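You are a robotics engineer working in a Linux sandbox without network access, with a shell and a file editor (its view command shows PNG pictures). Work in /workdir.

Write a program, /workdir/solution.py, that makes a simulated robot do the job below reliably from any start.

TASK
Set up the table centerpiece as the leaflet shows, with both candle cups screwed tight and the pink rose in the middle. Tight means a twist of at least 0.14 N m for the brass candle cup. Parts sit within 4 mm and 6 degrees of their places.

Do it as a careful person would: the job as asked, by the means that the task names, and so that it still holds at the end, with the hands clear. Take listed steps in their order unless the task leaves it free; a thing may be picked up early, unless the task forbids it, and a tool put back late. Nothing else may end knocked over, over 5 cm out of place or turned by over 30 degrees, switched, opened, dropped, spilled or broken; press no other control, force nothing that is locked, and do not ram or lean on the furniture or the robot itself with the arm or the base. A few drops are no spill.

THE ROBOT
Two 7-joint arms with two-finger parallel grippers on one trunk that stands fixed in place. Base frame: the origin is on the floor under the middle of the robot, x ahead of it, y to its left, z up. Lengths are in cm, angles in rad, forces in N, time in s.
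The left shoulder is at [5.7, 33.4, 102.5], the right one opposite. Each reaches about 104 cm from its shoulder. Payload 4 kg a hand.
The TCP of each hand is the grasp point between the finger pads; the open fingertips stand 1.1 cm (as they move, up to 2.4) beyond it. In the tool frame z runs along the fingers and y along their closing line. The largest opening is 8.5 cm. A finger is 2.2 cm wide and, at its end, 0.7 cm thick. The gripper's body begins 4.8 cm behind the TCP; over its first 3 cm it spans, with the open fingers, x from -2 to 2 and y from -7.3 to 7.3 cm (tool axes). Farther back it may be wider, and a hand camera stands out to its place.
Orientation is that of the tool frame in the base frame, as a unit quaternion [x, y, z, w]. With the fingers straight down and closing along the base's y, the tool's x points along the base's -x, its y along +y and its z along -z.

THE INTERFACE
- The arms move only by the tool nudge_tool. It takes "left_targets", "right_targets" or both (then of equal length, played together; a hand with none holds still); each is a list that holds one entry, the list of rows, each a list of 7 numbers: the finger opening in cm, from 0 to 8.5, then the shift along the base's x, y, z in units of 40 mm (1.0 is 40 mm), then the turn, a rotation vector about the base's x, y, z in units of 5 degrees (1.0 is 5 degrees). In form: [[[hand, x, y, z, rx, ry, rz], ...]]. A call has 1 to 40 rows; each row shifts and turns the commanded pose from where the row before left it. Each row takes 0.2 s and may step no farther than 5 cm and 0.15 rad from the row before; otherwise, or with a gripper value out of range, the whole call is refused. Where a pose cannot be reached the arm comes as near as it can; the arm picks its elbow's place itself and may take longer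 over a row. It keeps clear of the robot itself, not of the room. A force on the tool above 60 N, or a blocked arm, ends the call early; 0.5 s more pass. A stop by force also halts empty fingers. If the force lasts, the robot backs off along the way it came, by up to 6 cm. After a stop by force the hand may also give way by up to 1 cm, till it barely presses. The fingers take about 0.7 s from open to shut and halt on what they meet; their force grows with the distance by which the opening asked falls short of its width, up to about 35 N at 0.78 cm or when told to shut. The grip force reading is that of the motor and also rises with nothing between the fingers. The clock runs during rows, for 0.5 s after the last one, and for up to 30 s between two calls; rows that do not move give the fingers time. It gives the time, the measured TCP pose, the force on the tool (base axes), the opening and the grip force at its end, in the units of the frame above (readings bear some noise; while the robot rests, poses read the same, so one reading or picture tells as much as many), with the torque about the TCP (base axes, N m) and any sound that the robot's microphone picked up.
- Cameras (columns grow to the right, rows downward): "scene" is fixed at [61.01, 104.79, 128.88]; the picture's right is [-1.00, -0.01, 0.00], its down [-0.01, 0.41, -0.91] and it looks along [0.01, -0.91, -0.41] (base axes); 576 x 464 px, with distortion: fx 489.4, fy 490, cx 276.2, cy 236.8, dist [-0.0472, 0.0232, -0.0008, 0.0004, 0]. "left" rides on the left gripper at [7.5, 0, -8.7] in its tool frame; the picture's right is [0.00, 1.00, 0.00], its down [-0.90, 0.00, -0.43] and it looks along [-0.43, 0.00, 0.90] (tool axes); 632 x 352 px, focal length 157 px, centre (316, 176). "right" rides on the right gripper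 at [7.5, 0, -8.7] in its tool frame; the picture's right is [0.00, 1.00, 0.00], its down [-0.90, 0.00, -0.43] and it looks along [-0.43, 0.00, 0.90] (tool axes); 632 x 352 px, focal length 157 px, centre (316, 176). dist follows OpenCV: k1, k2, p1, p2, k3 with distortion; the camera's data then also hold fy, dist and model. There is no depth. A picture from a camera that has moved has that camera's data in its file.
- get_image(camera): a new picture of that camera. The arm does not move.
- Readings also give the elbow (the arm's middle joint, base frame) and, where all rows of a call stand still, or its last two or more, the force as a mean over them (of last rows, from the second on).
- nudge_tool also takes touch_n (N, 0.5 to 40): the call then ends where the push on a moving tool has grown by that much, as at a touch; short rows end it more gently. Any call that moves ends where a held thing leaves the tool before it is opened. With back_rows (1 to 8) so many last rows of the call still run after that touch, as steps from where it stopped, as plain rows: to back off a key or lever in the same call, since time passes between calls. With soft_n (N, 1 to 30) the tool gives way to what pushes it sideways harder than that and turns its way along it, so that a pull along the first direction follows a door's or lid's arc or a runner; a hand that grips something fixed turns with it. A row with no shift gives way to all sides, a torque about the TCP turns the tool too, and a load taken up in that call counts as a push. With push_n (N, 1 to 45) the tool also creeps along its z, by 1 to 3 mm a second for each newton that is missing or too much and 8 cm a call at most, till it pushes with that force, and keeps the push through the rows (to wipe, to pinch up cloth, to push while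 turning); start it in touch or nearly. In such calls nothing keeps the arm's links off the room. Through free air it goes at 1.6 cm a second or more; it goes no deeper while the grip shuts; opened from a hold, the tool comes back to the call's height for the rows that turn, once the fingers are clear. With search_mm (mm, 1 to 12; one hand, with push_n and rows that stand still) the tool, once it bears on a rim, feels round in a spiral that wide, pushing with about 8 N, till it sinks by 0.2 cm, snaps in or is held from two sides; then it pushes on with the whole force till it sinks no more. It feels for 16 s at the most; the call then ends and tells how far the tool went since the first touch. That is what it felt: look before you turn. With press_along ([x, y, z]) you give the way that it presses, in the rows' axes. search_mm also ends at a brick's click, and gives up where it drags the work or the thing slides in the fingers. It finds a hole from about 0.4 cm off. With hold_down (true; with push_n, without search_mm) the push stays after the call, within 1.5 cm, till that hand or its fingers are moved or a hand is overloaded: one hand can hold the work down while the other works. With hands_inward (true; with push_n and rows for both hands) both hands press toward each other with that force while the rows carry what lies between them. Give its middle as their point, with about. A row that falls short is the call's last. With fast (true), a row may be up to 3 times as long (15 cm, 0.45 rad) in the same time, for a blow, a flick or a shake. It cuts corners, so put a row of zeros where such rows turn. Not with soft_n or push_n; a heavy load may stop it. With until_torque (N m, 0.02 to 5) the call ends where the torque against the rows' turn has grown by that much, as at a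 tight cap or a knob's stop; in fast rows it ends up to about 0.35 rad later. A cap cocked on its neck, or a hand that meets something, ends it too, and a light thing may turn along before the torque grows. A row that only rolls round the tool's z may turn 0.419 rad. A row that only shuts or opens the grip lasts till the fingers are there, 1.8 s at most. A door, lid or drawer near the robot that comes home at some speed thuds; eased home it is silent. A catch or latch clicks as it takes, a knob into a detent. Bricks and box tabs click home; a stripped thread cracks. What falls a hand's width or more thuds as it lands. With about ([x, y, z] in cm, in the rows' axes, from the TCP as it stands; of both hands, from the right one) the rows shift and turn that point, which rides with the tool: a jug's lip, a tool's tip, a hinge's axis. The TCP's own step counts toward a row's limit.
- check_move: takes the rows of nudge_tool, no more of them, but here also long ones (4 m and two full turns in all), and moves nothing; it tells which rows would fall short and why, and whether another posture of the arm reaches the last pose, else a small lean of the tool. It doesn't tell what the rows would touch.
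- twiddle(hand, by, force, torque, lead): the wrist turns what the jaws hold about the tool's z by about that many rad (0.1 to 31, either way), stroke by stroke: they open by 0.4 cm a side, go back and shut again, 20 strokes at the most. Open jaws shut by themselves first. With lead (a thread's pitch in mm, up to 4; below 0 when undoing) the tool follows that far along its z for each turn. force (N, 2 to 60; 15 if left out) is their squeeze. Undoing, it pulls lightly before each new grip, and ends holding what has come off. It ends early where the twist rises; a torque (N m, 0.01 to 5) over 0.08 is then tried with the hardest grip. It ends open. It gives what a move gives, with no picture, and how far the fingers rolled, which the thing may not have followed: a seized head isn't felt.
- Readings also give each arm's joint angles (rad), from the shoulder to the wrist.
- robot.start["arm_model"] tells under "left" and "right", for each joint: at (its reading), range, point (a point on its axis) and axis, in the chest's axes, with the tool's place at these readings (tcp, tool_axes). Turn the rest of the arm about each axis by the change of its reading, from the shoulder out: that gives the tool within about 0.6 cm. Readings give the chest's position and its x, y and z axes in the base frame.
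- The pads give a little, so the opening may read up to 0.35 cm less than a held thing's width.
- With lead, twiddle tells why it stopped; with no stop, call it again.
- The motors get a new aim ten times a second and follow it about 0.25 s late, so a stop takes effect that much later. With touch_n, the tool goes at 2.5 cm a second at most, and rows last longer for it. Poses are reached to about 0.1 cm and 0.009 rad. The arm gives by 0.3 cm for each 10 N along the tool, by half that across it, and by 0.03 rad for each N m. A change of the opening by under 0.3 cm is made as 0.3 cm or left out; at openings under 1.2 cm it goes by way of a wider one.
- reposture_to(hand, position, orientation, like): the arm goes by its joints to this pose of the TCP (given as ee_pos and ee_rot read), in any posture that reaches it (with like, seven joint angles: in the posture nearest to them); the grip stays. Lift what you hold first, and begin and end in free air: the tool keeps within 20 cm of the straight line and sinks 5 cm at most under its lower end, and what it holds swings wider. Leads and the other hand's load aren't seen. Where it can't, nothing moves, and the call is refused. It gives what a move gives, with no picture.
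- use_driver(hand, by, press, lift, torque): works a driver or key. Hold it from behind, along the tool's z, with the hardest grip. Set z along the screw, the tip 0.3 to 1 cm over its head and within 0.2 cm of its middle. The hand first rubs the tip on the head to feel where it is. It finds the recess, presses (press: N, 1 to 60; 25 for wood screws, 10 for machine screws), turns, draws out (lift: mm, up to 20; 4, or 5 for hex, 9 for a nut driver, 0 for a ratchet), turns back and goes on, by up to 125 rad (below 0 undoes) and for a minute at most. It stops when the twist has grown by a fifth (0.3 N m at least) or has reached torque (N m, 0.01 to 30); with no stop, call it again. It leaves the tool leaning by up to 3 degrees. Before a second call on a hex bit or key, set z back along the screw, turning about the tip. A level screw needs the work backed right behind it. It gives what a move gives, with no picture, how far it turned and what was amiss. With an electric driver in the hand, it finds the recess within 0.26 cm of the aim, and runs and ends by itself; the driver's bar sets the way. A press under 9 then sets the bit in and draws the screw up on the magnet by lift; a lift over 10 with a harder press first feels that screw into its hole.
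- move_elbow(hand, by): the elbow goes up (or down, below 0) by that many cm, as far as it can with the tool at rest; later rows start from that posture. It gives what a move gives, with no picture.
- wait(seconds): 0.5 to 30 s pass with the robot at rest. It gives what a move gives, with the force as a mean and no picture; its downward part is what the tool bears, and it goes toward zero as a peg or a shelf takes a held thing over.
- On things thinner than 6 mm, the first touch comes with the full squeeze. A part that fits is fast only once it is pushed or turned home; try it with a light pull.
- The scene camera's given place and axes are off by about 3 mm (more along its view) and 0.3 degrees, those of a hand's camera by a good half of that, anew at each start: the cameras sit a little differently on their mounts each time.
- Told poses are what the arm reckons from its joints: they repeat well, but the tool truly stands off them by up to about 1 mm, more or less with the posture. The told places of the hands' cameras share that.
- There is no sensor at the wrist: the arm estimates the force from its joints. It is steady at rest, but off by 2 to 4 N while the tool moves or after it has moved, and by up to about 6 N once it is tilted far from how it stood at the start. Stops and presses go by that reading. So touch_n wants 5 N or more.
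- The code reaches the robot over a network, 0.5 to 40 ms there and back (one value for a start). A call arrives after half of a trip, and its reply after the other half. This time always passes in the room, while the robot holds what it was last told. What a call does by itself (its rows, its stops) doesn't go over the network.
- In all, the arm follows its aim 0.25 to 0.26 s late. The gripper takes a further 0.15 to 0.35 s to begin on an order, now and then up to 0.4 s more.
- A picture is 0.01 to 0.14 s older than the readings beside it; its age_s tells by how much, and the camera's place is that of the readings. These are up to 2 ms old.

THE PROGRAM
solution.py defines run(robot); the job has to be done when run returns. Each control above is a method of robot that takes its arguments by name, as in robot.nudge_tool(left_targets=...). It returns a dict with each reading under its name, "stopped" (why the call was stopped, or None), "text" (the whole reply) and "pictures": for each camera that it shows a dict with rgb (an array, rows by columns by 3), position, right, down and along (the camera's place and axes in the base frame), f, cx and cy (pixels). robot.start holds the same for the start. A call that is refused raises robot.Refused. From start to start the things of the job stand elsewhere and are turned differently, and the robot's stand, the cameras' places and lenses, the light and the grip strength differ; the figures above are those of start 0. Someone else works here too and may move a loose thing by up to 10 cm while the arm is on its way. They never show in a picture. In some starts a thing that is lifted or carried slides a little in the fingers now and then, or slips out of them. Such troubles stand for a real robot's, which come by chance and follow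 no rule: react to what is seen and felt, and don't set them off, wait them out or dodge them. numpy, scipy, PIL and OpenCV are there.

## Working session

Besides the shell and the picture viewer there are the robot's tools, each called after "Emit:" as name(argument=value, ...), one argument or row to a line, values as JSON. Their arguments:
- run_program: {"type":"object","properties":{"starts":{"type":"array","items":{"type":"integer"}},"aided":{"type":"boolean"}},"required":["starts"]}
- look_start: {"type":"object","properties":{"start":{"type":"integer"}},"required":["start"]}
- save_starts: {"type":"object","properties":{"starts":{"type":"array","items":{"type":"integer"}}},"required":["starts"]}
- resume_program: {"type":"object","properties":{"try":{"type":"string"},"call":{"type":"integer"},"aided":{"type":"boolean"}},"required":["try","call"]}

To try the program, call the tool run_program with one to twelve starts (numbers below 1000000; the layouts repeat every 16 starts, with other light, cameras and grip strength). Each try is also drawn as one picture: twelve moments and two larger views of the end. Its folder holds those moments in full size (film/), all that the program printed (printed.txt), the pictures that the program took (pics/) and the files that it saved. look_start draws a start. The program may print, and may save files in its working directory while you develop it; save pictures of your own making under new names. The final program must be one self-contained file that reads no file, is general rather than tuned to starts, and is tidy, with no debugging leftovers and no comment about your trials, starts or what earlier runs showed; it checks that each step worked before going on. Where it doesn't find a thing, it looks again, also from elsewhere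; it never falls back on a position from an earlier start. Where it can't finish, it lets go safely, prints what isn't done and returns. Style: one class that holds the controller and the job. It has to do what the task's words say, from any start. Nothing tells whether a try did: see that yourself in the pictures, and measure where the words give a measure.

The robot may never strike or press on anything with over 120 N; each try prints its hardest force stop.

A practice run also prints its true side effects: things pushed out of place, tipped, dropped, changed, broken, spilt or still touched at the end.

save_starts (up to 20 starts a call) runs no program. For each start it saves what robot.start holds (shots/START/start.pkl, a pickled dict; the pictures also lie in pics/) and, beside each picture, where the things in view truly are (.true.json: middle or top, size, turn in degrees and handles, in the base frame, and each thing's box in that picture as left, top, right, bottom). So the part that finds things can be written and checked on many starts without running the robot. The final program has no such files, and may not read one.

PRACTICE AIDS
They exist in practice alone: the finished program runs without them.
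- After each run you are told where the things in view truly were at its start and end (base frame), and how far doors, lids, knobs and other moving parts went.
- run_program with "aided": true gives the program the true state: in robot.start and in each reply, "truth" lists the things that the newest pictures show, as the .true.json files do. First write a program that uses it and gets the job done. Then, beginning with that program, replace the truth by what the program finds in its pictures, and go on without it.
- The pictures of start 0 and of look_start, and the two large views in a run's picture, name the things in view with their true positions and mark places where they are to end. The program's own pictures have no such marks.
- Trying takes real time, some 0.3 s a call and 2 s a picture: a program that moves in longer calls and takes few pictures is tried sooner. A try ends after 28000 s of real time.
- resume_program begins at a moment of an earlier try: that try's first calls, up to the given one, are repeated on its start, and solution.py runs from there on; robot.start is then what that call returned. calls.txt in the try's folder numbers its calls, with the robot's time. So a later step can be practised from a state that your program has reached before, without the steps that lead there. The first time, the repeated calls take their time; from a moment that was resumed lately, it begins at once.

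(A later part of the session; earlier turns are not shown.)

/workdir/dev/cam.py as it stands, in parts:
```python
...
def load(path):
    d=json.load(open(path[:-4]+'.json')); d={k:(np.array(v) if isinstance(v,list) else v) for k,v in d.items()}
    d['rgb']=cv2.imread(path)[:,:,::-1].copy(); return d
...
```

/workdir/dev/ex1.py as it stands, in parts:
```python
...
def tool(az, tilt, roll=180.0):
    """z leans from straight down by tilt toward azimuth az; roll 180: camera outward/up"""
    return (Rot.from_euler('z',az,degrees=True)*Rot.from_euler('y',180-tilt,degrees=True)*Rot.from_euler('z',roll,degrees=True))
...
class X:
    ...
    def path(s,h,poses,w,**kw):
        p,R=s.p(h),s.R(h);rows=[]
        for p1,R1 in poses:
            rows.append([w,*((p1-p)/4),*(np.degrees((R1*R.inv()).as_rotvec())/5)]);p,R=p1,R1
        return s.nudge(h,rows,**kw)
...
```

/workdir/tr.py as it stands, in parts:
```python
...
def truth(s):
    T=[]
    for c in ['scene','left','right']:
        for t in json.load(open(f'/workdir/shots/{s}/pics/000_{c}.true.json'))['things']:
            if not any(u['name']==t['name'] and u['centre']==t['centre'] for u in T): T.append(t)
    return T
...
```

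View /workdir/v/all_scene.png

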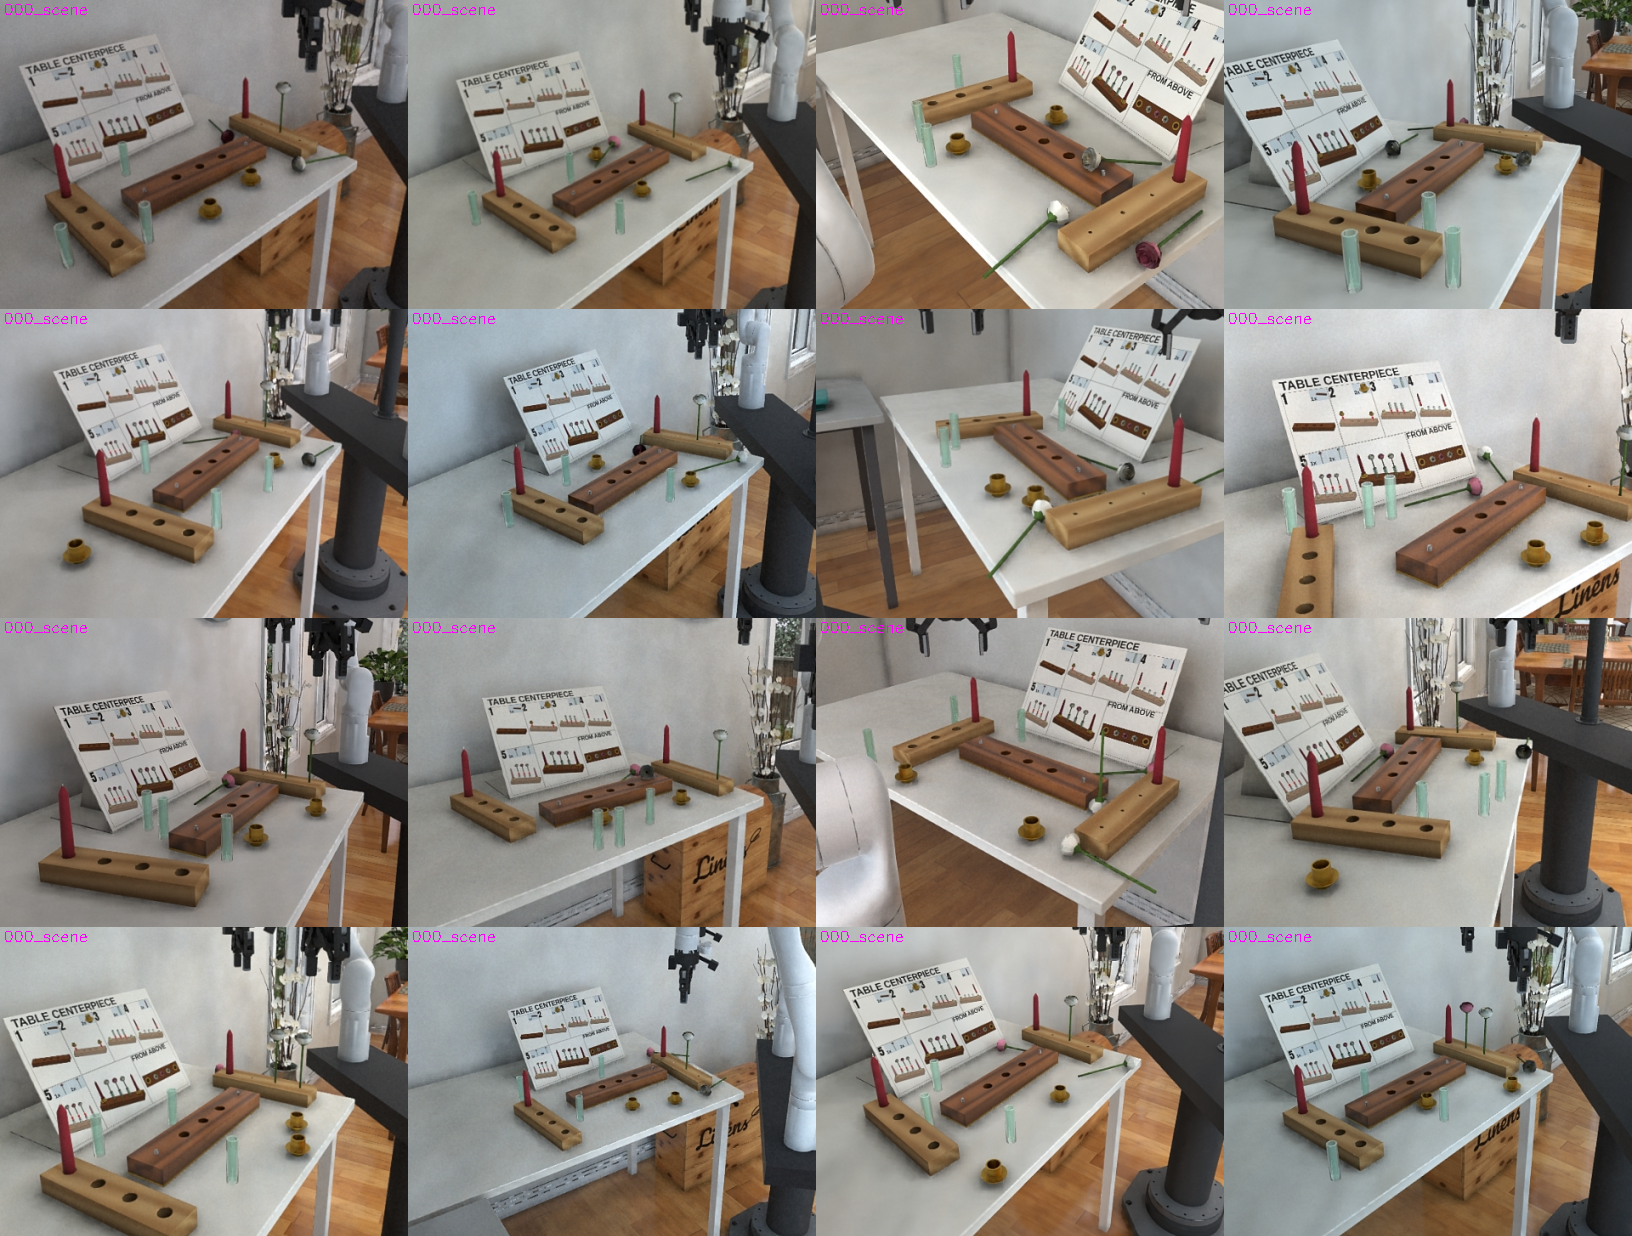

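View /workdir/v/top.png

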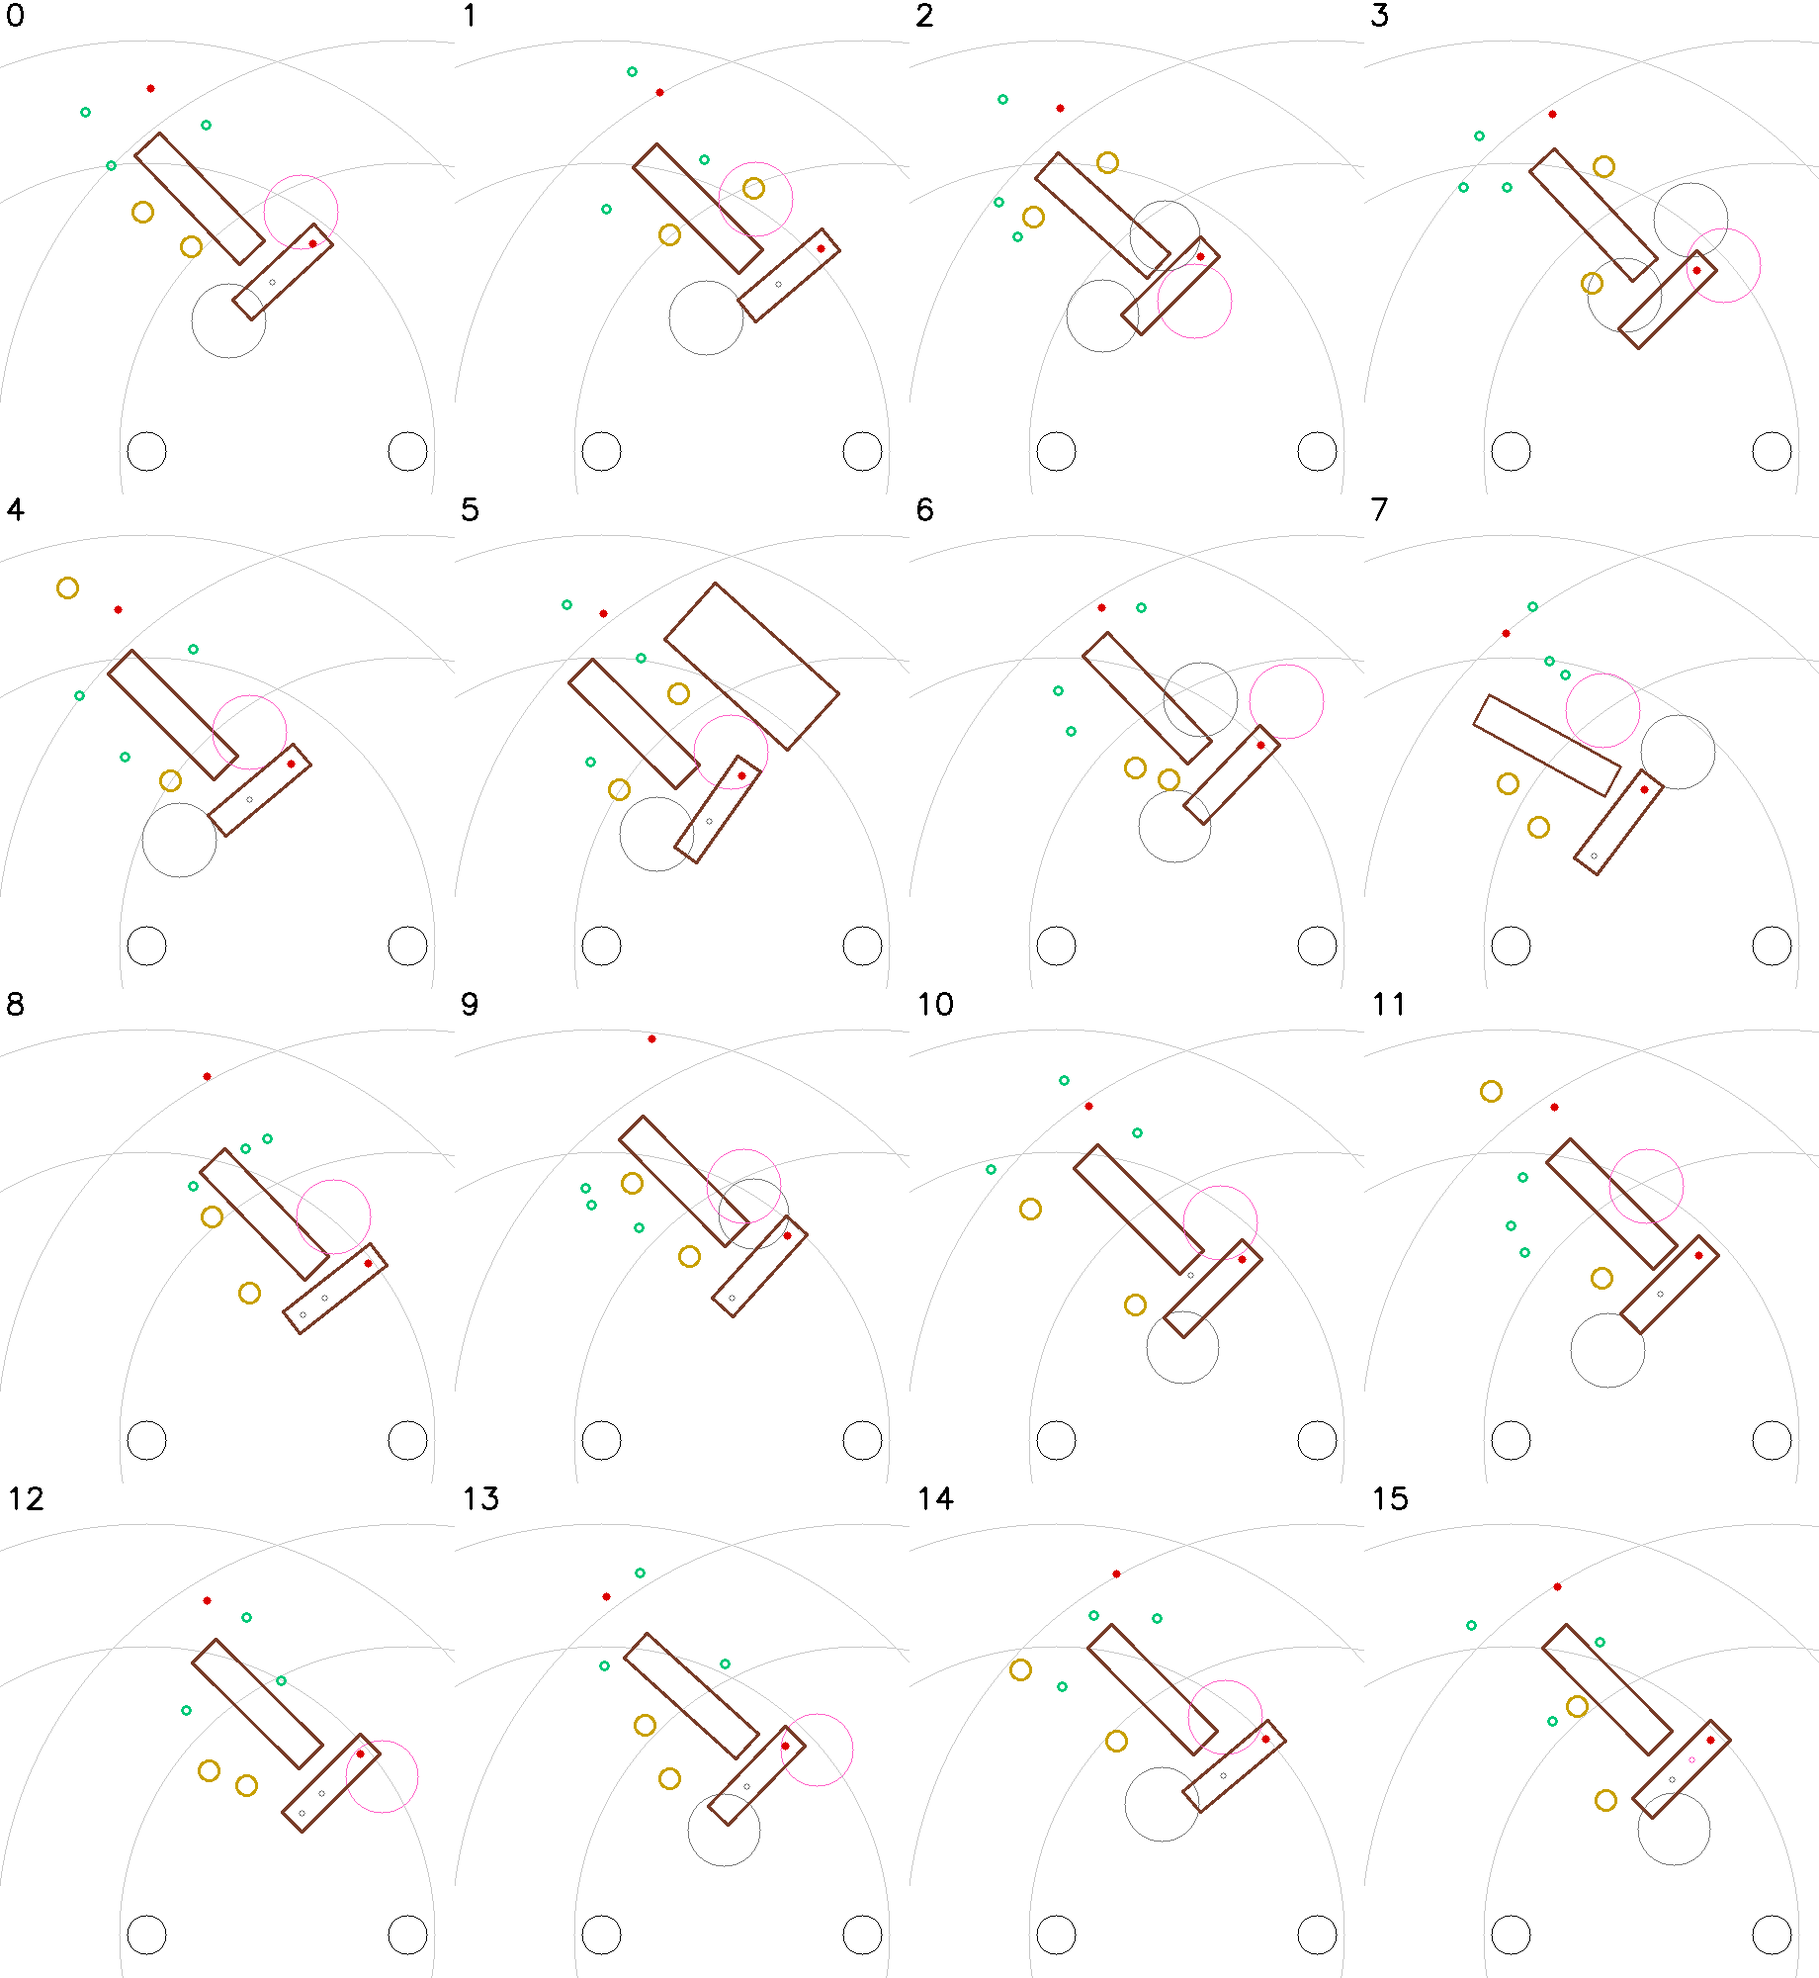

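```bash
mkdir -p /workdir/src && cd /workdir && cat > src/a_geometry.py <<'EOF'
"""Sets up the table centerpiece in the leaflet's order: cups, tubes, candles, roses.

Lengths are in cm. A pose is a 4 x 4 matrix, and most helpers take whole stacks of them.
"""
import itertools
from types import SimpleNamespace as Record

import cv2
import numpy as np
from scipy import ndimage
from scipy.spatial.transform import Rotation

X, Y, Z = 0, 1, 2
HANDS = ("left", "right")
OTHER = {"left": "right", "right": "left"}

# ---------------------------------------------------------------- poses


def turn(axis, angle):
    """The rotation about a coordinate axis."""
    angle = np.asarray(angle, float)
    pose = np.tile(np.eye(4), angle.shape + (1, 1))
    i, j = (axis + 1) % 3, (axis + 2) % 3
    pose[..., i, i] = pose[..., j, j] = np.cos(angle)
    pose[..., j, i] = np.sin(angle)
    pose[..., i, j] = -np.sin(angle)
    return pose


def shift(x=0.0, y=0.0, z=0.0):
    offset = np.stack(np.broadcast_arrays(x, y, z), -1)
    pose = np.tile(np.eye(4), offset.shape[:-1] + (1, 1))
    pose[..., :3, 3] = offset
    return pose


def spin(vector):
    """The rotation that a rotation vector stands for."""
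    pose = np.tile(np.eye(4), vector.shape[:-1] + (1, 1))
    pose[..., :3, :3] = Rotation.from_rotvec(vector.reshape(-1, 3)).as_matrix().reshape(vector.shape + (3,))
    return pose


def place(pose, points):
    """Points given in the frame of a pose, in the frame that holds the pose."""
    return points @ pose[..., :3, :3].swapaxes(-1, -2) + pose[..., None, :3, 3]


def local(pose, points):
    return (points - pose[:3, 3]) @ pose[:3, :3]


def length(vectors):
    return np.linalg.norm(vectors, axis=-1)


def unit(vectors):
    return vectors / np.maximum(length(vectors), 1e-9)[..., None]


def wrap(angle):
    return (angle + np.pi) % (2 * np.pi) - np.pi


def difference(start, end):
    """The shift and the rotation vector from one pose to another, in base axes."""
    change = end[..., :3, :3] @ start[..., :3, :3].swapaxes(-1, -2)
    vector = Rotation.from_matrix(change.reshape(-1, 3, 3)).as_rotvec().reshape(change.shape[:-1])
    return end[..., :3, 3] - start[..., :3, 3], vector


def between(start, end, stride=2.0, sweep=0.08):
    """Evenly spaced poses after start, up to end, along a new third last axis."""
    step, vector = difference(start, end)
    count = int(max(length(step).max() / stride, length(vector).max() / sweep)) + 1
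    share = np.arange(1, count + 1)[:, None] / count
    poses = spin(vector[..., None, :] * share) @ start[..., None, :, :]
    poses[..., :3, 3] = start[..., None, :3, 3] + step[..., None, :] * share
    return poses


def through(keys, stride=2.0, sweep=0.08):
    """Evenly spaced poses along the straight lines through key poses."""
    keys = np.broadcast_arrays(*keys)
    legs = [between(a, b, stride, sweep) for a, b in zip(keys, keys[1:])]
    return np.concatenate([keys[0][..., None, :, :]] + legs, -3)


def aim(azimuth, lean):
    """A tool that leans from straight down toward an azimuth, with its camera on top."""
    return turn(Z, azimuth) @ turn(Y, np.pi - lean) @ turn(Z, np.pi)


def along(foot, axis):
    """A pose at foot whose z is the given axis."""
    axis = unit(np.asarray(axis, float))
    return shift(*foot) @ turn(Z, np.arctan2(axis[Y], axis[X])) @ turn(Y, np.arccos(np.clip(axis[Z], -1, 1)))


# ---------------------------------------------------------------- the robot's arms

SHOULDER = {"left": np.array([6.0, 33.0, 102.5]), "right": np.array([6.0, -33.0, 102.5])}
UPPER_ARM, FOREARM, HAND_LENGTH = 42.08, 31.43, 30.95
JOINT_SIGN = {"left": np.array([-1, 1, 1, 1, 1, 1, 1]), "right": np.array([1, 1, -1, 1, -1, 1, -1])}
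JOINT_LOW = np.array([-3.054, -2.199, -3.054, 0.035, -3.054, -2.042, -3.054])
JOINT_HIGH = np.array([3.054, 2.199, 3.054, 2.53, 3.054, 2.042, 3.054])
LINK_RADIUS = 5.3


def forward(hand, joints):
    """The frames of the seven joints and of the TCP."""
    angles = joints * JOINT_SIGN[hand]
    frame, frames = shift(*SHOULDER[hand]), []
    for i, link in enumerate((0, 0, 0, UPPER_ARM, 0, FOREARM, 0)):
        frame = frame @ shift(z=link) @ turn(Y if i % 2 else Z, angles[..., i])
        frames.append(frame)
    return frames + [frame @ shift(z=HAND_LENGTH) @ turn(Z, np.pi)]


def inverse(hand, pose, swivel, flip):
    """Joint angles for a pose; swivel swings the elbow outward from on top, flip (+-1) bends the wrist."""
    reach = pose[..., :3, 3] - HAND_LENGTH * pose[..., :3, Z] - SHOULDER[hand]
    bend = np.arccos(np.clip((length(reach) ** 2 - UPPER_ARM ** 2 - FOREARM ** 2) / (2 * UPPER_ARM * FOREARM), -1, 1))
    heading = np.arctan2(reach[..., Y], reach[..., X])
    upper = (turn(Z, heading) @ turn(Y, np.arccos(unit(reach)[..., Z])) @ turn(Z, swivel * JOINT_SIGN[hand][0])
             @ turn(Y, -np.arctan2(FOREARM * np.sin(bend), UPPER_ARM + FOREARM * np.cos(bend))))
    wrist = (upper @ turn(Y, bend)).swapaxes(-1, -2)[..., :3, :3] @ (pose @ turn(Z, np.pi))[..., :3, :3]

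    def euler(m, sign):
        return (np.arctan2(sign * m[..., Y, Z], sign * m[..., X, Z]), sign * np.arccos(np.clip(m[..., Z, Z], -1, 1)),
                np.arctan2(sign * m[..., Z, Y], -sign * m[..., Z, X]))

    ahead = np.where(upper[..., X, Z] * np.cos(heading) + upper[..., Y, Z] * np.sin(heading) < 0, -1, 1)
    return np.stack(np.broadcast_arrays(*euler(upper, ahead), bend, *euler(wrist, flip)), -1) * JOINT_SIGN[hand]


def follow(hand, joints, path):
    """The joint angles along a path, for an arm that always moves its joints least."""
    track = []
    for k in range(path.shape[-3]):
        for _ in range(2):
            frames = forward(hand, joints)
            axes = np.stack([f[..., :3, Y if i % 2 else Z] for i, f in enumerate(frames[:7])], -2)
            arms = np.stack([frames[7][..., :3, 3] - f[..., :3, 3] for f in frames[:7]], -2)
            rates = np.concatenate([np.cross(axes, arms) / 100, axes], -1) * JOINT_SIGN[hand][:, None]
            step, vector = difference(frames[7], path[..., k, :, :])
            error = np.concatenate([step / 100, vector], -1)[..., None]
            change = rates @ np.linalg.solve(rates.swapaxes(-1, -2) @ rates + 1e-5 * np.eye(6), error)
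            joints = joints + np.clip(change[..., 0], -0.3, 0.3)
        track.append(joints)
    return np.stack(track, -2)


def joint_room(joints):
    """How far the joints are from their limits, the least of them."""
    return np.minimum(joints - JOINT_LOW, JOINT_HIGH - joints).min(-1)


def fingertip(opening):
    """How far the fingertips stand beyond the TCP."""
    return np.sqrt(5.75 ** 2 - (opening / 2 - 0.57) ** 2) - 3.3


def hand_balls(opening):
    """Balls (x, y, z, radius) that cover a hand, in its tool frame."""
    gap, tip, wide = opening / 2, fingertip(opening), opening / 8.5
    finger = [(x, gap + 0.4, tip - back, 0.45) for x in (-0.68, 0.68) for back in (0.42, 1.3, 2.2, 3.1)]
    finger += [(0, gap + 1.2, tip - 4.3, 1.35), (0, gap + 1.9, tip - 5.5, 1.4),
               (0, 3.4 + 2.3 * wide, -4.8 - 1.9 * wide, 1.45), (0, 4.2 + 0.8 * wide, -6.4 - 2.2 * wide, 1.5),
               (0, 1 + gap / 2, tip / 2 - 6.7, 1.8)]
    body = [(0, 0, -10, 3.9), (0, 0, -13, 3.9), (7.6, 0, -9.4, 2.1), (5.5, 0, -12.5, 1.8), (-4.6, 0, -9.8, 2.4),
            (-4.6, 0, -11.5, 2.4), (6, 2, -18.5, 3), (6, -2, -18.5, 3)]
    body += [(0, 0, z, 4.7) for z in (-17.5, -21.5, -26)]
    return np.array(finger + [(x, -y, z, r) for x, y, z, r in finger] + body)


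def carried(pose, balls):
    """Balls that ride on a pose."""
    centres = place(pose, balls[:, :3])
    return np.concatenate([centres, np.broadcast_to(balls[:, 3:], centres.shape[:-1] + (1,))], -1)


def arm_balls(hand, joints, balls):
    """Balls that cover an arm from the middle of its upper arm on, with the given ones on its tool."""
    frames = forward(hand, joints)
    elbow = np.array([(0, 0, z, LINK_RADIUS) for z in np.linspace(UPPER_ARM / 2, UPPER_ARM, 4)])
    wrist = np.array([(0, 0, z, LINK_RADIUS) for z in np.linspace(FOREARM / 5, FOREARM, 5)])
    return np.concatenate([carried(frames[7], balls), carried(frames[2], elbow), carried(frames[4], wrist)], -2)


# ---------------------------------------------------------------- solids


def block(pose, half):
    return Record(pose=pose, half=np.array(half, float))


def drum(pose, radius, low, high):
    return Record(pose=pose @ shift(z=(low + high) / 2), half=np.array([radius, (high - low) / 2]))


def distance(solid, points):
    """From points to the surface of a block or drum, below zero inside it."""
    offsets = np.abs(local(solid.pose, points))
    if len(solid.half) == 2:
        offsets = np.stack([np.hypot(offsets[..., X], offsets[..., Y]), offsets[..., Z]], -1)
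    offsets = offsets - solid.half
    return length(np.maximum(offsets, 0)) + np.minimum(offsets.max(-1), 0)


def clearance(balls, solids):
    """The least gap between each set of balls and the solids."""
    gaps = np.full(balls.shape[:-1], 99.0)
    for solid in solids:
        near = length(balls[..., :3] - solid.pose[:3, 3]) < length(solid.half) + 10
        gaps[near] = np.minimum(gaps[near], distance(solid, balls[near][:, :3]) - balls[near][:, 3])
    return gaps.min(-1)
EOF
cat > dev/t_geo.py <<'EOF'
import sys,pickle,time;sys.path.insert(0,'/workdir/src')
from a_geometry import *
d=pickle.load(open('/workdir/shots/0/start.pkl','rb'))
for h in HANDS:
    q=np.array(d[h+'_joint angles']);T=forward(h,q)[7];print(np.round(T,3),d[h+'_ee_pos'],forward(h,q)[3][:3,3],d[h+'_elbow'])
    for sw in (0,.5):
        for f in (1,-1):
            q2=inverse(h,T,sw,f);print(np.round(q2,2),np.abs(forward(h,q2)[7]-T).max(),forward(h,q2)[3][:3,3].round(1))
T=shift(36,46,112)@aim(np.radians(15),np.radians(25));print(inverse('left',T,0.1,1))
P=through([forward('left',q)[7],T]);t=time.time();Q=follow('left',np.tile(q,(200,1)),P);print(P.shape,Q.shape,time.time()-t)
print(d.keys()); print({k:(v if k!='rgb' else v.shape) for k,v in d['pictures']['left'].items()})
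EOF
python dev/t_geo.py
```

```text
[[-1.00000e+00  3.00000e-03  2.00000e-03  4.85730e+01]
 [ 3.00000e-03  1.00000e+00 -0.00000e+00  2.69480e+01]
 [-2.00000e-03 -0.00000e+00 -1.00000e+00  1.05718e+02]
 [ 0.00000e+00  0.00000e+00  0.00000e+00  1.00000e+00]] [47.25, 26.98, 106.33] [ 23.50469173  45.89747184 138.52731447] [22.48, 46.4, 138.81]
[0.14 0.29 0.   1.48 0.   1.37 3.  ] 7.105427357601002e-15 [ 18.   31.3 142.8]
[ 0.14  0.29  0.    1.48 -3.14 -1.37 -0.14] 7.105427357601002e-15 [ 18.   31.3 142.8]
[-0.55  0.44 -1.06  1.48  0.39  1.45  2.63] 4.263256414560601e-14 [ 21.4  42.4 140.5]
[-0.55  0.44 -1.06  1.48 -2.75 -1.45 -0.52] 4.263256414560601e-14 [ 21.4  42.4 140.5]
[[-1.00000e+00  0.00000e+00  3.00000e-03  4.49400e+01]
 [ 0.00000e+00  1.00000e+00  0.00000e+00 -1.23720e+01]
 [-3.00000e-03  0.00000e+00 -1.00000e+00  1.09531e+02]
 [ 0.00000e+00  0.00000e+00  0.00000e+00  1.00000e+00]] [44.27, -12.47, 109.74] [ 19.81064045 -31.30669245 142.21303715] [19.6, -31.99, 142.3]
[ 0.49  0.3  -0.    1.33  0.    1.5   2.65] 7.105427357601002e-15 [ 17.1 -27.1 142.6]
[ 0.49  0.3  -0.    1.33 -3.14 -1.5  -0.49] 7.105427357601002e-15 [ 17.1 -27.1 142.6]
[-0.15  0.44 -1.02  1.33  0.37  1.56  2.31] 1.4210854715202004e-14 [ 23.7 -35.6 140.6]
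[-0.15  0.44 -1.02  1.33 -2.77 -1.56 -0.83] 1.4210854715202004e-14 [ 23.7 -35.6 140.6]
[-0.25479433 -0.28124704  0.16889859  1.93999274 -0.02659538  1.04835722
  0.17382194]
(38, 4, 4) (200, 38, 7) 0.048517465591430664
dict_keys(['stopped', 'text', 'time', 'left_ee_pos', 'left_ee_rot', 'left_ft_force', 'left_ft_torque', 'left_width', 'left_grasp_force', 'left_joint angles', 'left_elbow', 'right_ee_pos', 'right_ee_rot', 'right_ft_force', 'right_ft_torque', 'right_width', 'right_grasp_force', 'right_joint angles', 'right_elbow', 'chest position', 'chest axes', 'pictures', 'arm_model'])
{'position': array([ 39.72,  27.01, 115.04]), 'right': array([-2.0e-04,  1.0e+00, -2.1e-03]), 'down': array([0.9024, 0.0011, 0.4308]), 'along': array([ 0.4308, -0.0018, -0.9024]), 'f': 157.2, 'cx': 316.0, 'cy': 176.0, 'age_s': 0.106, 'rgb': (352, 632, 3)}
```

```bash
cd /workdir && python - <<'EOF'
import sys,pickle;sys.path.insert(0,'/workdir/src')
from a_geometry import *
np.set_printoptions(precision=3,suppress=True,linewidth=150)
d=pickle.load(open('/workdir/shots/0/start.pkl','rb'))
print(d['arm_model'])
for s in range(16):
  d=pickle.load(open(f'/workdir/shots/{s}/start.pkl','rb'))
  for h in HANDS:
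    q=np.array(d[h+'_joint angles']);F=forward(h,q);T=F[7]
    R=Rotation.from_quat(d[h+'_ee_rot']).as_matrix()
    print(s,h[0],q,T[:3,3]-d[h+'_ee_pos'],F[3][:3,3]-d[h+'_elbow'],Rotation.from_matrix(T[:3,:3]@R.T).as_rotvec())
EOF
```

```text
{'left': {'at': [-0.63547, 0.54315, -1.29242, 1.47411, 0.52168, 1.51006, 2.49547], 'range': [[-3.05433, 3.05433], [-2.19911, 2.19911], [-3.05433, 3.05433], [0.03491, 2.53073], [-3.05433, 3.05433], [-2.04204, 2.04204], [-3.05433, 3.05433]], 'point': [[6.0, 33.0, -12.84], [5.68, 33.43, 0.0], [14.05, 40.4, 18.01], [22.48, 46.4, 36.34], [38.77, 33.41, 35.43], [47.2, 27.02, 34.81], [47.22, 26.99, 18.06]], 'axis': [[0.0, 0.0, -1.0], [-0.5935, 0.8048, 0.0], [0.4159, 0.3067, 0.8561], [0.4994, 0.7097, -0.4969], [0.7966, -0.6017, -0.0587], [0.6027, 0.798, 0.0007], [0.002, -0.0007, -1.0]], 'slides': [False, False, False, False, False, False, False], 'tcp': [47.25, 26.98, 3.86], 'tool_axes': [[-1.0, 0.0007, -0.002], [0.0007, 1.0, -0.0007], [0.002, -0.0007, -1.0]]}, 'right': {'at': [0.12252, 0.33702, -0.54105, 1.33448, 0.17209, 1.51407, 2.4932], 'range': [[-3.05433, 3.05433], [-2.19911, 2.19911], [-3.05433, 3.05433], [0.03491, 2.53073], [-3.05433, 3.05433], [-2.04204, 2.04204], [-3.05433, 3.05433]], 'point': [[6.0, -33.0, -12.84], [6.07, -33.53, 0.0], [13.05, -33.32, 19.85], [19.58, -31.96, 39.82], [35.8, -18.9, 38.79], [44.23, -12.51, 38.21], [44.25, -12.48, 21.46]], 'axis': [[0.0, 0.0, 1.0], [-0.1221, 0.9925, 0.0], [-0.3282, -0.0404, -0.9437], [-0.5871, 0.7914, 0.1703], [-0.7963, -0.6024, 0.0546], [-0.6034, 0.7975, -0.0007], [-0.0021, -0.0007, 1.0]], 'slides': [False, False, False, False, False, False, False], 'tcp': [44.28, -12.47, 7.26], 'tool_axes': [[-1.0, 0.0006, -0.0021], [0.0006, 1.0, 0.0007], [0.0021, 0.0007, -1.0]]}}
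0 l [-0.635  0.543 -1.293  1.475  0.522  1.51   2.496] [ 1.323 -0.032 -0.612] [ 1.025 -0.503 -0.283] [-0.     0.    -0.003]
0 r [ 0.122  0.337 -0.541  1.335  0.173  1.513  2.494] [ 0.67   0.098 -0.209] [ 0.211  0.683 -0.087] [ 0.    -0.001 -0.   ]
1 l [-0.112  0.208 -0.576  1.562  0.113  1.407  2.669] [ 0.663 -0.044 -0.149] [ 0.445 -0.639 -0.027] [-0.     0.002 -0.   ]
1 r [-0.068  0.283 -0.681  1.353  0.176  1.567  2.548] [ 0.773  0.121 -0.21 ] [ 0.423  0.702 -0.104] [0.    0.001 0.   ]
2 l [ 2.084 -0.415  1.628  1.51   0.414  1.602  2.707] [-0.468  1.651 -0.477] [-0.77   1.101 -0.172] [ 0.001 -0.001  0.   ]
2 r [ 0.749  0.302 -0.024  1.218  0.007  1.621  2.368] [ 0.149 -0.094  0.004] [-0.324  0.432 -0.034] [ 0.001 -0.    -0.002]
3 l [-0.525  0.389 -1.318  1.391  0.379  1.641  2.396] [ 1.44  -0.141 -0.436] [ 1.    -0.591 -0.154] [ 0.    -0.001 -0.001]
3 r [-0.379  0.389 -1.143  1.457  0.353  1.518  2.388] [ 1.271  0.193 -0.385] [ 0.827  0.595 -0.164] [ 0.001 -0.001 -0.001]
4 l [ 1.981 -0.621  1.251  1.51   0.606  1.805  2.505] [-0.325  1.222 -0.685] [-0.736  0.843 -0.286] [ 0.002  0.001 -0.001]
4 r [ 0.805  0.349  0.005  1.342 -0.002  1.45   2.342] [ 0.078 -0.062 -0.006] [-0.306  0.372  0.063] [ 0.001 -0.     0.   ]
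5 l [ 1.012  0.311  1.419  1.393 -0.311  1.693 -2.78 ] [-1.462  0.509  0.392] [-1.173 -0.008  0.261] [-0.001 -0.001  0.   ]
5 r [ 0.74   0.339 -0.052  1.475  0.017  1.328  2.347] [ 0.169 -0.063  0.02 ] [-0.366  0.446 -0.015] [ 0.001  0.001 -0.001]
6 l [-0.208  0.487 -0.799  1.363  0.346  1.431  2.562] [ 0.865 -0.072 -0.399] [ 0.568 -0.643 -0.202] [-0.001 -0.    -0.001]
6 r [-0.353  0.59  -1.066  1.442  0.517  1.408  2.421] [ 1.099  0.175 -0.636] [ 0.758  0.606 -0.354] [ 0.001 -0.    -0.001]
7 l [ 2.22  -0.737  1.264  1.482  0.728  1.841  2.321] [ 0.002  1.24  -0.792] [-0.503  0.937 -0.43 ] [-0.    -0.001  0.001]
7 r [ 0.628  0.169 -0.033  1.321  0.007  1.651  2.482] [ 0.138 -0.114  0.03 ] [-0.273  0.458 -0.009] [-0.001 -0.001 -0.002]
8 l [ 0.161  0.346 -0.497  1.372  0.162  1.463  2.492] [ 0.551 -0.164 -0.149] [ 0.176 -0.678 -0.114] [-0.002 -0.    -0.001]
8 r [-0.113  0.239 -0.67   1.29   0.148  1.662  2.613] [ 0.777  0.077 -0.177] [ 0.498  0.687 -0.136] [0.    0.    0.001]
9 l [-0.672  0.098  0.105  1.703 -0.01   1.339 -2.365] [-0.201  0.081  0.103] [ 0.242 -0.437  0.088] [ 0.002 -0.001  0.002]
9 r [ 0.578  0.096 -0.016  1.379  0.002  1.667  2.548] [ 0.087 -0.101  0.013] [-0.322  0.494 -0.014] [-0.001  0.     0.   ]
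10 l [-0.466  0.459 -1.037  1.401  0.393  1.497  2.59 ] [ 1.205 -0.004 -0.407] [ 0.856 -0.533 -0.175] [-0.001 -0.001  0.   ]
10 r [-0.234  0.206 -0.735  1.407  0.138  1.58   2.653] [ 0.853  0.007 -0.098] [0.583 0.614 0.   ] [-0.    -0.001  0.   ]
11 l [-0.602  0.651 -1.429  1.445  0.644  1.585  2.361] [ 1.382 -0.206 -0.76 ] [ 1.027 -0.65  -0.316] [-0.     0.001  0.001]
11 r [ 0.576  0.141 -0.066  1.354  0.009  1.646  2.501] [ 0.161 -0.084  0.072] [-0.251  0.411  0.062] [ 0.001 -0.003  0.   ]
12 l [-0.01   0.305 -0.641  1.389  0.182  1.504  2.522] [ 0.77  -0.133 -0.152] [ 0.326 -0.684 -0.052] [-0.001 -0.003 -0.001]
12 r [-0.737  0.552 -1.386  1.506  0.541  1.529  2.498] [ 1.413 -0.106 -0.639] [ 1.14  0.39 -0.25] [ 0.001  0.002 -0.001]
13 l [ 0.068  0.269 -0.508  1.325  0.131  1.578  2.581] [ 0.595 -0.087 -0.109] [ 0.278 -0.66  -0.043] [ 0.    -0.001 -0.001]
13 r [ 0.052  0.278 -0.543  1.26   0.143  1.642  2.573] [ 0.672  0.037 -0.214] [ 0.343  0.6   -0.036] [-0.001  0.    -0.001]
14 l [ 0.009  0.323 -0.653  1.346  0.195  1.538  2.498] [ 0.694 -0.083 -0.247] [ 0.366 -0.62  -0.086] [0.002 0.001 0.   ]
14 r [-0.494  0.391 -1.262  1.463  0.374  1.557  2.389] [ 1.397  0.099 -0.439] [ 0.92   0.586 -0.176] [-0.001 -0.    -0.002]
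15 l [-0.087  0.237 -0.599  1.527  0.134  1.419  2.621] [ 0.682 -0.019 -0.127] [ 0.342 -0.632 -0.076] [-0.     0.     0.001]
15 r [-0.464  0.527 -1.14   1.384  0.475  1.525  2.499] [ 1.193  0.123 -0.581] [ 0.826  0.629 -0.229] [ 0.     0.    -0.001]
```

```bash
cd /workdir && python - <<'EOF'
import re
s=open('src/a_geometry.py').read()
s=s.replace('''    for i, link in enumerate((0, 0, 0, UPPER_ARM, 0, FOREARM, 0)):
        frame = frame @ shift(z=link) @ turn(Y if i % 2 else Z, angles[..., i])
''','''    for i, (aside, link) in enumerate(LINKS):
        frame = frame @ shift(y=aside * SIDE[hand], z=link) @ turn(Y if i % 2 else Z, angles[..., i])
''')
s=s.replace('''JOINT_SIGN = {''','''LINKS = ((0, 0), (0, 0), (1.18, 0), (0, UPPER_ARM), (-1.28, 0), (0, FOREARM), (0, 0))
SIDE = {"left": 1, "right": -1}
JOINT_SIGN = {''')
s=s.replace("turn(Z, swivel * JOINT_SIGN[hand][0])","turn(Z, -swivel * SIDE[hand])")
s=s.replace('"""Joint angles for a pose; swivel','"""Rough joint angles for a pose; swivel')
open('src/a_geometry.py','w').write(s)
EOF
python - <<'EOF'
import sys,pickle;sys.path.insert(0,'/workdir/src')
from a_geometry import *
np.set_printoptions(precision=3,suppress=True,linewidth=150)
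E=[]
for s in range(16):
  d=pickle.load(open(f'/workdir/shots/{s}/start.pkl','rb'))
  for h in HANDS:
    q=np.array(d[h+'_joint angles']);F=forward(h,q);T=F[7]
    E.append(T[:3,3]-d[h+'_ee_pos'])
print(np.abs(E).max(0),np.mean(E,0))
EOF
```

```text
[0.087 0.091 0.09 ] [ 0.015 -0.004  0.03 ]
```

```bash
cd /workdir && python - <<'EOF'
import sys,pickle;sys.path.insert(0,'/workdir/src')
from a_geometry import *
np.set_printoptions(precision=2,suppress=True,linewidth=150)
G={'left':shift(50,38,106)@aim(0,.35),'right':shift(46,-20,106)@aim(.3,.35)}
for s in range(16):
  d=pickle.load(open(f'/workdir/shots/{s}/start.pkl','rb'))
  for h in HANDS:
    q=np.array(d[h+'_joint angles'])
    g=follow(h,inverse(h,G[h],0.,1),G[h][None])[-1]
    Q=np.linspace(q,g,30);F=forward(h,Q);P=F[7][:,:3,3]
    u=unit(P[-1]-P[0]);t=np.clip((P-P[0])@u,0,length(P[-1]-P[0]))
    print(s,h[0],q[:3],g[:3],'dev %.1f sink %.1f'%(length(P-P[0]-t[:,None]*u).max(),min(P[0,2],P[-1,2])-P[:,2].min()),'elbow y',F[3][:,1,3].min().round(),F[3][:,1,3].max().round(),'low',(arm_balls(h,Q,hand_balls(8.5))@[0,0,1,-1]).min().round(1))
EOF
```

```text
0 l [-0.64  0.54 -1.29] [-0.15  0.09  0.  ] dev 4.0 sink 3.7 elbow y 35.0 47.0 low 100.8
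0 r [ 0.12  0.34 -0.54] [0.32 0.04 0.  ] dev 1.0 sink 0.0 elbow y -34.0 -32.0 low 104.4
1 l [-0.11  0.21 -0.58] [-0.15  0.09  0.  ] dev 1.8 sink 0.2 elbow y 35.0 35.0 low 103.8
1 r [-0.07  0.28 -0.68] [0.32 0.04 0.  ] dev 1.5 sink 0.0 elbow y -35.0 -33.0 low 104.5
2 l [ 2.08 -0.41  1.63] [-0.15  0.09  0.  ] dev 5.1 sink 0.0 elbow y 34.0 47.0 low 104.7
2 r [ 0.75  0.3  -0.02] [0.32 0.04 0.  ] dev 1.8 sink 0.0 elbow y -34.0 -25.0 low 104.7
3 l [-0.53  0.39 -1.32] [-0.15  0.09  0.  ] dev 4.5 sink 0.6 elbow y 35.0 42.0 low 103.5
3 r [-0.38  0.39 -1.14] [0.32 0.04 0.  ] dev 3.2 sink 1.1 elbow y -40.0 -33.0 low 102.9
4 l [ 1.98 -0.62  1.25] [-0.15  0.09  0.  ] dev 6.2 sink 0.0 elbow y 34.0 55.0 low 104.7
4 r [0.81 0.35 0.01] [0.32 0.04 0.  ] dev 1.7 sink 0.0 elbow y -34.0 -23.0 low 104.4
5 l [1.01 0.31 1.42] [-0.15  0.09  0.  ] dev 1.5 sink 0.1 elbow y 23.0 35.0 low 104.0
5 r [ 0.74  0.34 -0.05] [0.32 0.04 0.  ] dev 1.4 sink 0.0 elbow y -34.0 -24.0 low 102.6
6 l [-0.21  0.49 -0.8 ] [-0.15  0.09  0.  ] dev 1.4 sink 0.9 elbow y 35.0 38.0 low 102.2
6 r [-0.35  0.59 -1.07] [0.32 0.04 0.  ] dev 3.1 sink 1.0 elbow y -42.0 -33.0 low 99.8
7 l [ 2.22 -0.74  1.26] [-0.15  0.09  0.  ] dev 9.8 sink 0.0 elbow y 34.0 56.0 low 104.7
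7 r [ 0.63  0.17 -0.03] [0.32 0.04 0.  ] dev 1.4 sink 0.0 elbow y -34.0 -30.0 low 104.7
8 l [ 0.16  0.35 -0.5 ] [-0.15  0.09  0.  ] dev 2.3 sink 0.0 elbow y 32.0 35.0 low 104.0
8 r [-0.11  0.24 -0.67] [0.32 0.04 0.  ] dev 1.4 sink 0.0 elbow y -35.0 -33.0 low 104.7
9 l [-0.67  0.1   0.1 ] [-0.15  0.09  0.  ] dev 2.5 sink 0.3 elbow y 35.0 36.0 low 103.6
9 r [ 0.58  0.1  -0.02] [0.32 0.04 0.  ] dev 1.2 sink 0.0 elbow y -34.0 -32.0 low 104.7
10 l [-0.47  0.46 -1.04] [-0.15  0.09  0.  ] dev 2.6 sink 1.7 elbow y 35.0 42.0 low 102.5
10 r [-0.23  0.21 -0.73] [0.32 0.04 0.  ] dev 1.0 sink 0.0 elbow y -36.0 -34.0 low 104.6
11 l [-0.6   0.65 -1.43] [-0.15  0.09  0.  ] dev 5.1 sink 4.8 elbow y 35.0 48.0 low 100.0
11 r [ 0.58  0.14 -0.07] [0.32 0.04 0.  ] dev 1.3 sink 0.0 elbow y -34.0 -31.0 low 104.7
12 l [-0.01  0.3  -0.64] [-0.15  0.09  0.  ] dev 2.3 sink 0.0 elbow y 34.0 35.0 low 104.3
12 r [-0.74  0.55 -1.39] [0.32 0.04 0.  ] dev 4.3 sink 3.9 elbow y -49.0 -33.0 low 100.6
13 l [ 0.07  0.27 -0.51] [-0.15  0.09  0.  ] dev 2.3 sink 0.0 elbow y 33.0 35.0 low 104.7
13 r [ 0.05  0.28 -0.54] [0.32 0.04 0.  ] dev 1.4 sink 0.0 elbow y -34.0 -33.0 low 104.7
14 l [ 0.01  0.32 -0.65] [-0.15  0.09  0.  ] dev 2.4 sink 0.0 elbow y 34.0 35.0 low 104.4
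14 r [-0.49  0.39 -1.26] [0.32 0.04 0.  ] dev 3.5 sink 1.2 elbow y -42.0 -33.0 low 102.9
15 l [-0.09  0.24 -0.6 ] [-0.15  0.09  0.  ] dev 1.9 sink 0.2 elbow y 35.0 35.0 low 103.8
15 r [-0.46  0.53 -1.14] [0.32 0.04 0.  ] dev 2.3 sink 2.3 elbow y -44.0 -33.0 low 102.0
```

```bash
cd /workdir && cat > dev/survey.py <<'EOF'

import pickle, time
def run(robot):
    S={'o':robot.start}; views=[]; truth=[]
    def tcp(h):
        T=shift(*S['o'][h+'_ee_pos']);T[:3,:3]=Rotation.from_quat(S['o'][h+'_ee_rot']).as_matrix();return T
    def note(o):
        for t in o.get('truth') or []:
            if not any(u['name']==t['name'] and length(np.subtract(u['centre'],t['centre']))<0.5 for u in truth): truth.append(t)
    def pic(c):
        o=robot.get_image(camera=c);note(o)
        views.append(dict(o['pictures'][c],cam=c,state={k:v for k,v in S['o'].items() if k.startswith(('left_','right_'))}))
    def rep(h,T):
        g=follow(h,inverse(h,T,0.,1),T[None])[-1]
        S['o']=robot.reposture_to(hand=h,position=T[:3,3].tolist(),orientation=Rotation.from_matrix(T[:3,:3]).as_quat().tolist(),like=g.tolist())
    def go(h,T):
        P=through([tcp(h),T],4,0.13);st,v=difference(P[:-1],P[1:])
        Q=follow(h,np.array(S['o'][h+'_joint angles']),P)
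        rows=np.c_[np.full(len(st),8.5),st/4,np.degrees(v)/5]
        S['o']=robot.nudge_tool(**{h+'_targets':[rows.tolist()]})
        S['o']=robot.wait(seconds=0.5)
        e=np.abs(Q[-1]-S['o'][h+'_joint angles']).max()
        if e>0.1 or S['o']['stopped']: print(h,T[:3,3],'pred err',e,S['o']['stopped'])
    def P(x,y,az,l): return shift(x,y,105)@aim(np.radians(az),np.radians(l))
    t0=time.time();note(robot.start)
    for c in('scene','left','right'): views.append(dict(robot.start['pictures'][c],cam=c,state={k:v for k,v in S['o'].items() if k.startswith(('left_','right_'))}))
    rep('right',P(46,-20,17,20));print('rep',S['o']['time'],time.time()-t0);rep('left',P(50,38,0,20));print('rep',S['o']['time'],time.time()-t0)
    for p in[(46,-20,17,20),(60,-22,10,15),(58,-4,20,10),(42,-2,-25,12),(40,-26,30,15)]:
        go('right',P(*p));pic('right')
    for p in[(50,38,0,20),(44,18,-45,15),(58,26,-45,20),(68,8,-20,12),(80,22,-15,25),(88,38,0,35),(78,48,-20,30),(64,48,-45,25)]:
        go('left',P(*p));pic('left')
    go('left',P(44,46,10,15));pic('scene')
    print('end',S['o']['time'],time.time()-t0,len(truth))
    pickle.dump(dict(views=views,truth=truth),open('survey.pkl','wb'))
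EOF
cat src/a_geometry.py dev/survey.py > solution.py
```

```text
(no output)
```

Emit:
run_program(
  starts=[6],
  aided=true,
)

```text
start 6: the program ran to its end; ended at 53 s after 44 calls; force stops 0; side effects: none; picture: runs/014_start6/film.png
truly, at the start (base frame, cm): centerpiece base middle [68.4, 9.8, 76.2], turned -136.0 degrees; glass tube vase middle [91.4, 11.4, 78.4], turned 20.0 degrees; white silk rose middle [36.1, 3.0, 75.1], turned 78.0 degrees; glass tube vase middle [70.4, 32.3, 78.4], turned -152.0 degrees; pink silk rose middle [67.6, -25.4, 75.2], turned 45.0 degrees; glass tube vase middle [60.2, 29.2, 78.4], turned -133.0 degrees; white silk rose middle [68.2, -3.7, 75.2], turned -39.0 degrees; red taper candle middle [91.4, 21.4, 82.7], turned -142.0 degrees; red taper candle middle [56.7, -18.8, 82.7], turned -134.0 degrees; brass candle cup middle [50.9, 12.9, 75.8], turned 121.0 degrees; brass candle cup middle [48.0, 4.5, 75.8], turned 14.0 degrees; rose holder middle [49.1, -11.5, 75.8], turned -134.0 degrees
truly, at the end (base frame, cm): centerpiece base middle [68.4, 9.8, 76.2], turned -136.0 degrees; glass tube vase middle [91.4, 11.4, 78.4], turned 20.0 degrees; white silk rose middle [36.1, 3.0, 75.1], turned 78.0 degrees; glass tube vase middle [70.4, 32.3, 78.4], turned -152.0 degrees; pink silk rose middle [67.6, -25.4, 75.2], turned 45.0 degrees; glass tube vase middle [60.2, 29.2, 78.4], turned -133.0 degrees; white silk rose middle [68.2, -3.7, 75.2], turned -39.0 degrees; red taper candle middle [91.4, 21.4, 82.7], turned -142.0 degrees; red taper candle middle [56.7, -18.8, 82.7], turned -134.0 degrees; brass candle cup middle [50.9, 12.9, 75.8], turned 121.0 degrees; brass candle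 cup middle [48.0, 4.5, 75.8], turned 14.0 degrees; rose holder middle [49.1, -11.5, 75.8], turned -134.0 degrees
rep 7.8 3.8430473804473877
rep 15.3 7.81588888168335
right [ 40. -26. 105.] pred err 0.16372928843392776 None
end 52.9 33.008315086364746 14
```

```bash
cd /workdir && cat > dev/sv.py <<'EOF'
import sys,pickle,cv2,numpy as np
d=pickle.load(open(sys.argv[1],'rb'));idx=[int(a) for a in sys.argv[3:]] or range(len(d['views']))
ims=[cv2.resize(d['views'][i]['rgb'][:,:,::-1],(632,352)) for i in idx]
for i,im in zip(idx,ims): cv2.putText(im,str(i),(5,20),0,0.7,(255,0,255),2)
while len(ims)%3: ims.append(0*ims[0])
cv2.imwrite(sys.argv[2],np.vstack([np.hstack(ims[i:i+3]) for i in range(0,len(ims),3)]))
EOF
python dev/sv.py runs/014_start6/survey.pkl v/a.png 3 4 5 6 7 8 9 10 11 12 13 14 15 16 1; python -c "
import pickle
for t in pickle.load(open('/workdir/runs/014_start6/survey.pkl','rb'))['truth']: print(t) if 'leaf' in t['name'] or 'vase h' in t['name'] or 'pink' in t['name'] else 0"
```

```text
{'name': 'pink silk rose', 'centre': [67.6, -25.4, 75.2], 'size': [4.2, 4.2, 17.6], 'yaw': 45.0, 'tilt': 84, 'foot_top_z': [71.7, 78.7]}
{'name': 'centerpiece leaflet', 'centre': [95.1, -3.5, 87.3], 'size': [42.0, 19.3, 26.5], 'yaw': -135.0, 'tilt': 0, 'foot_top_z': [74.0, 100.5]}
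{'name': 'vase holder', 'centre': [85.0, 29.7, 75.8], 'size': [7.0, 28.0, 3.6], 'yaw': -142.0, 'tilt': 0, 'foot_top_z': [74.0, 77.6]}
```

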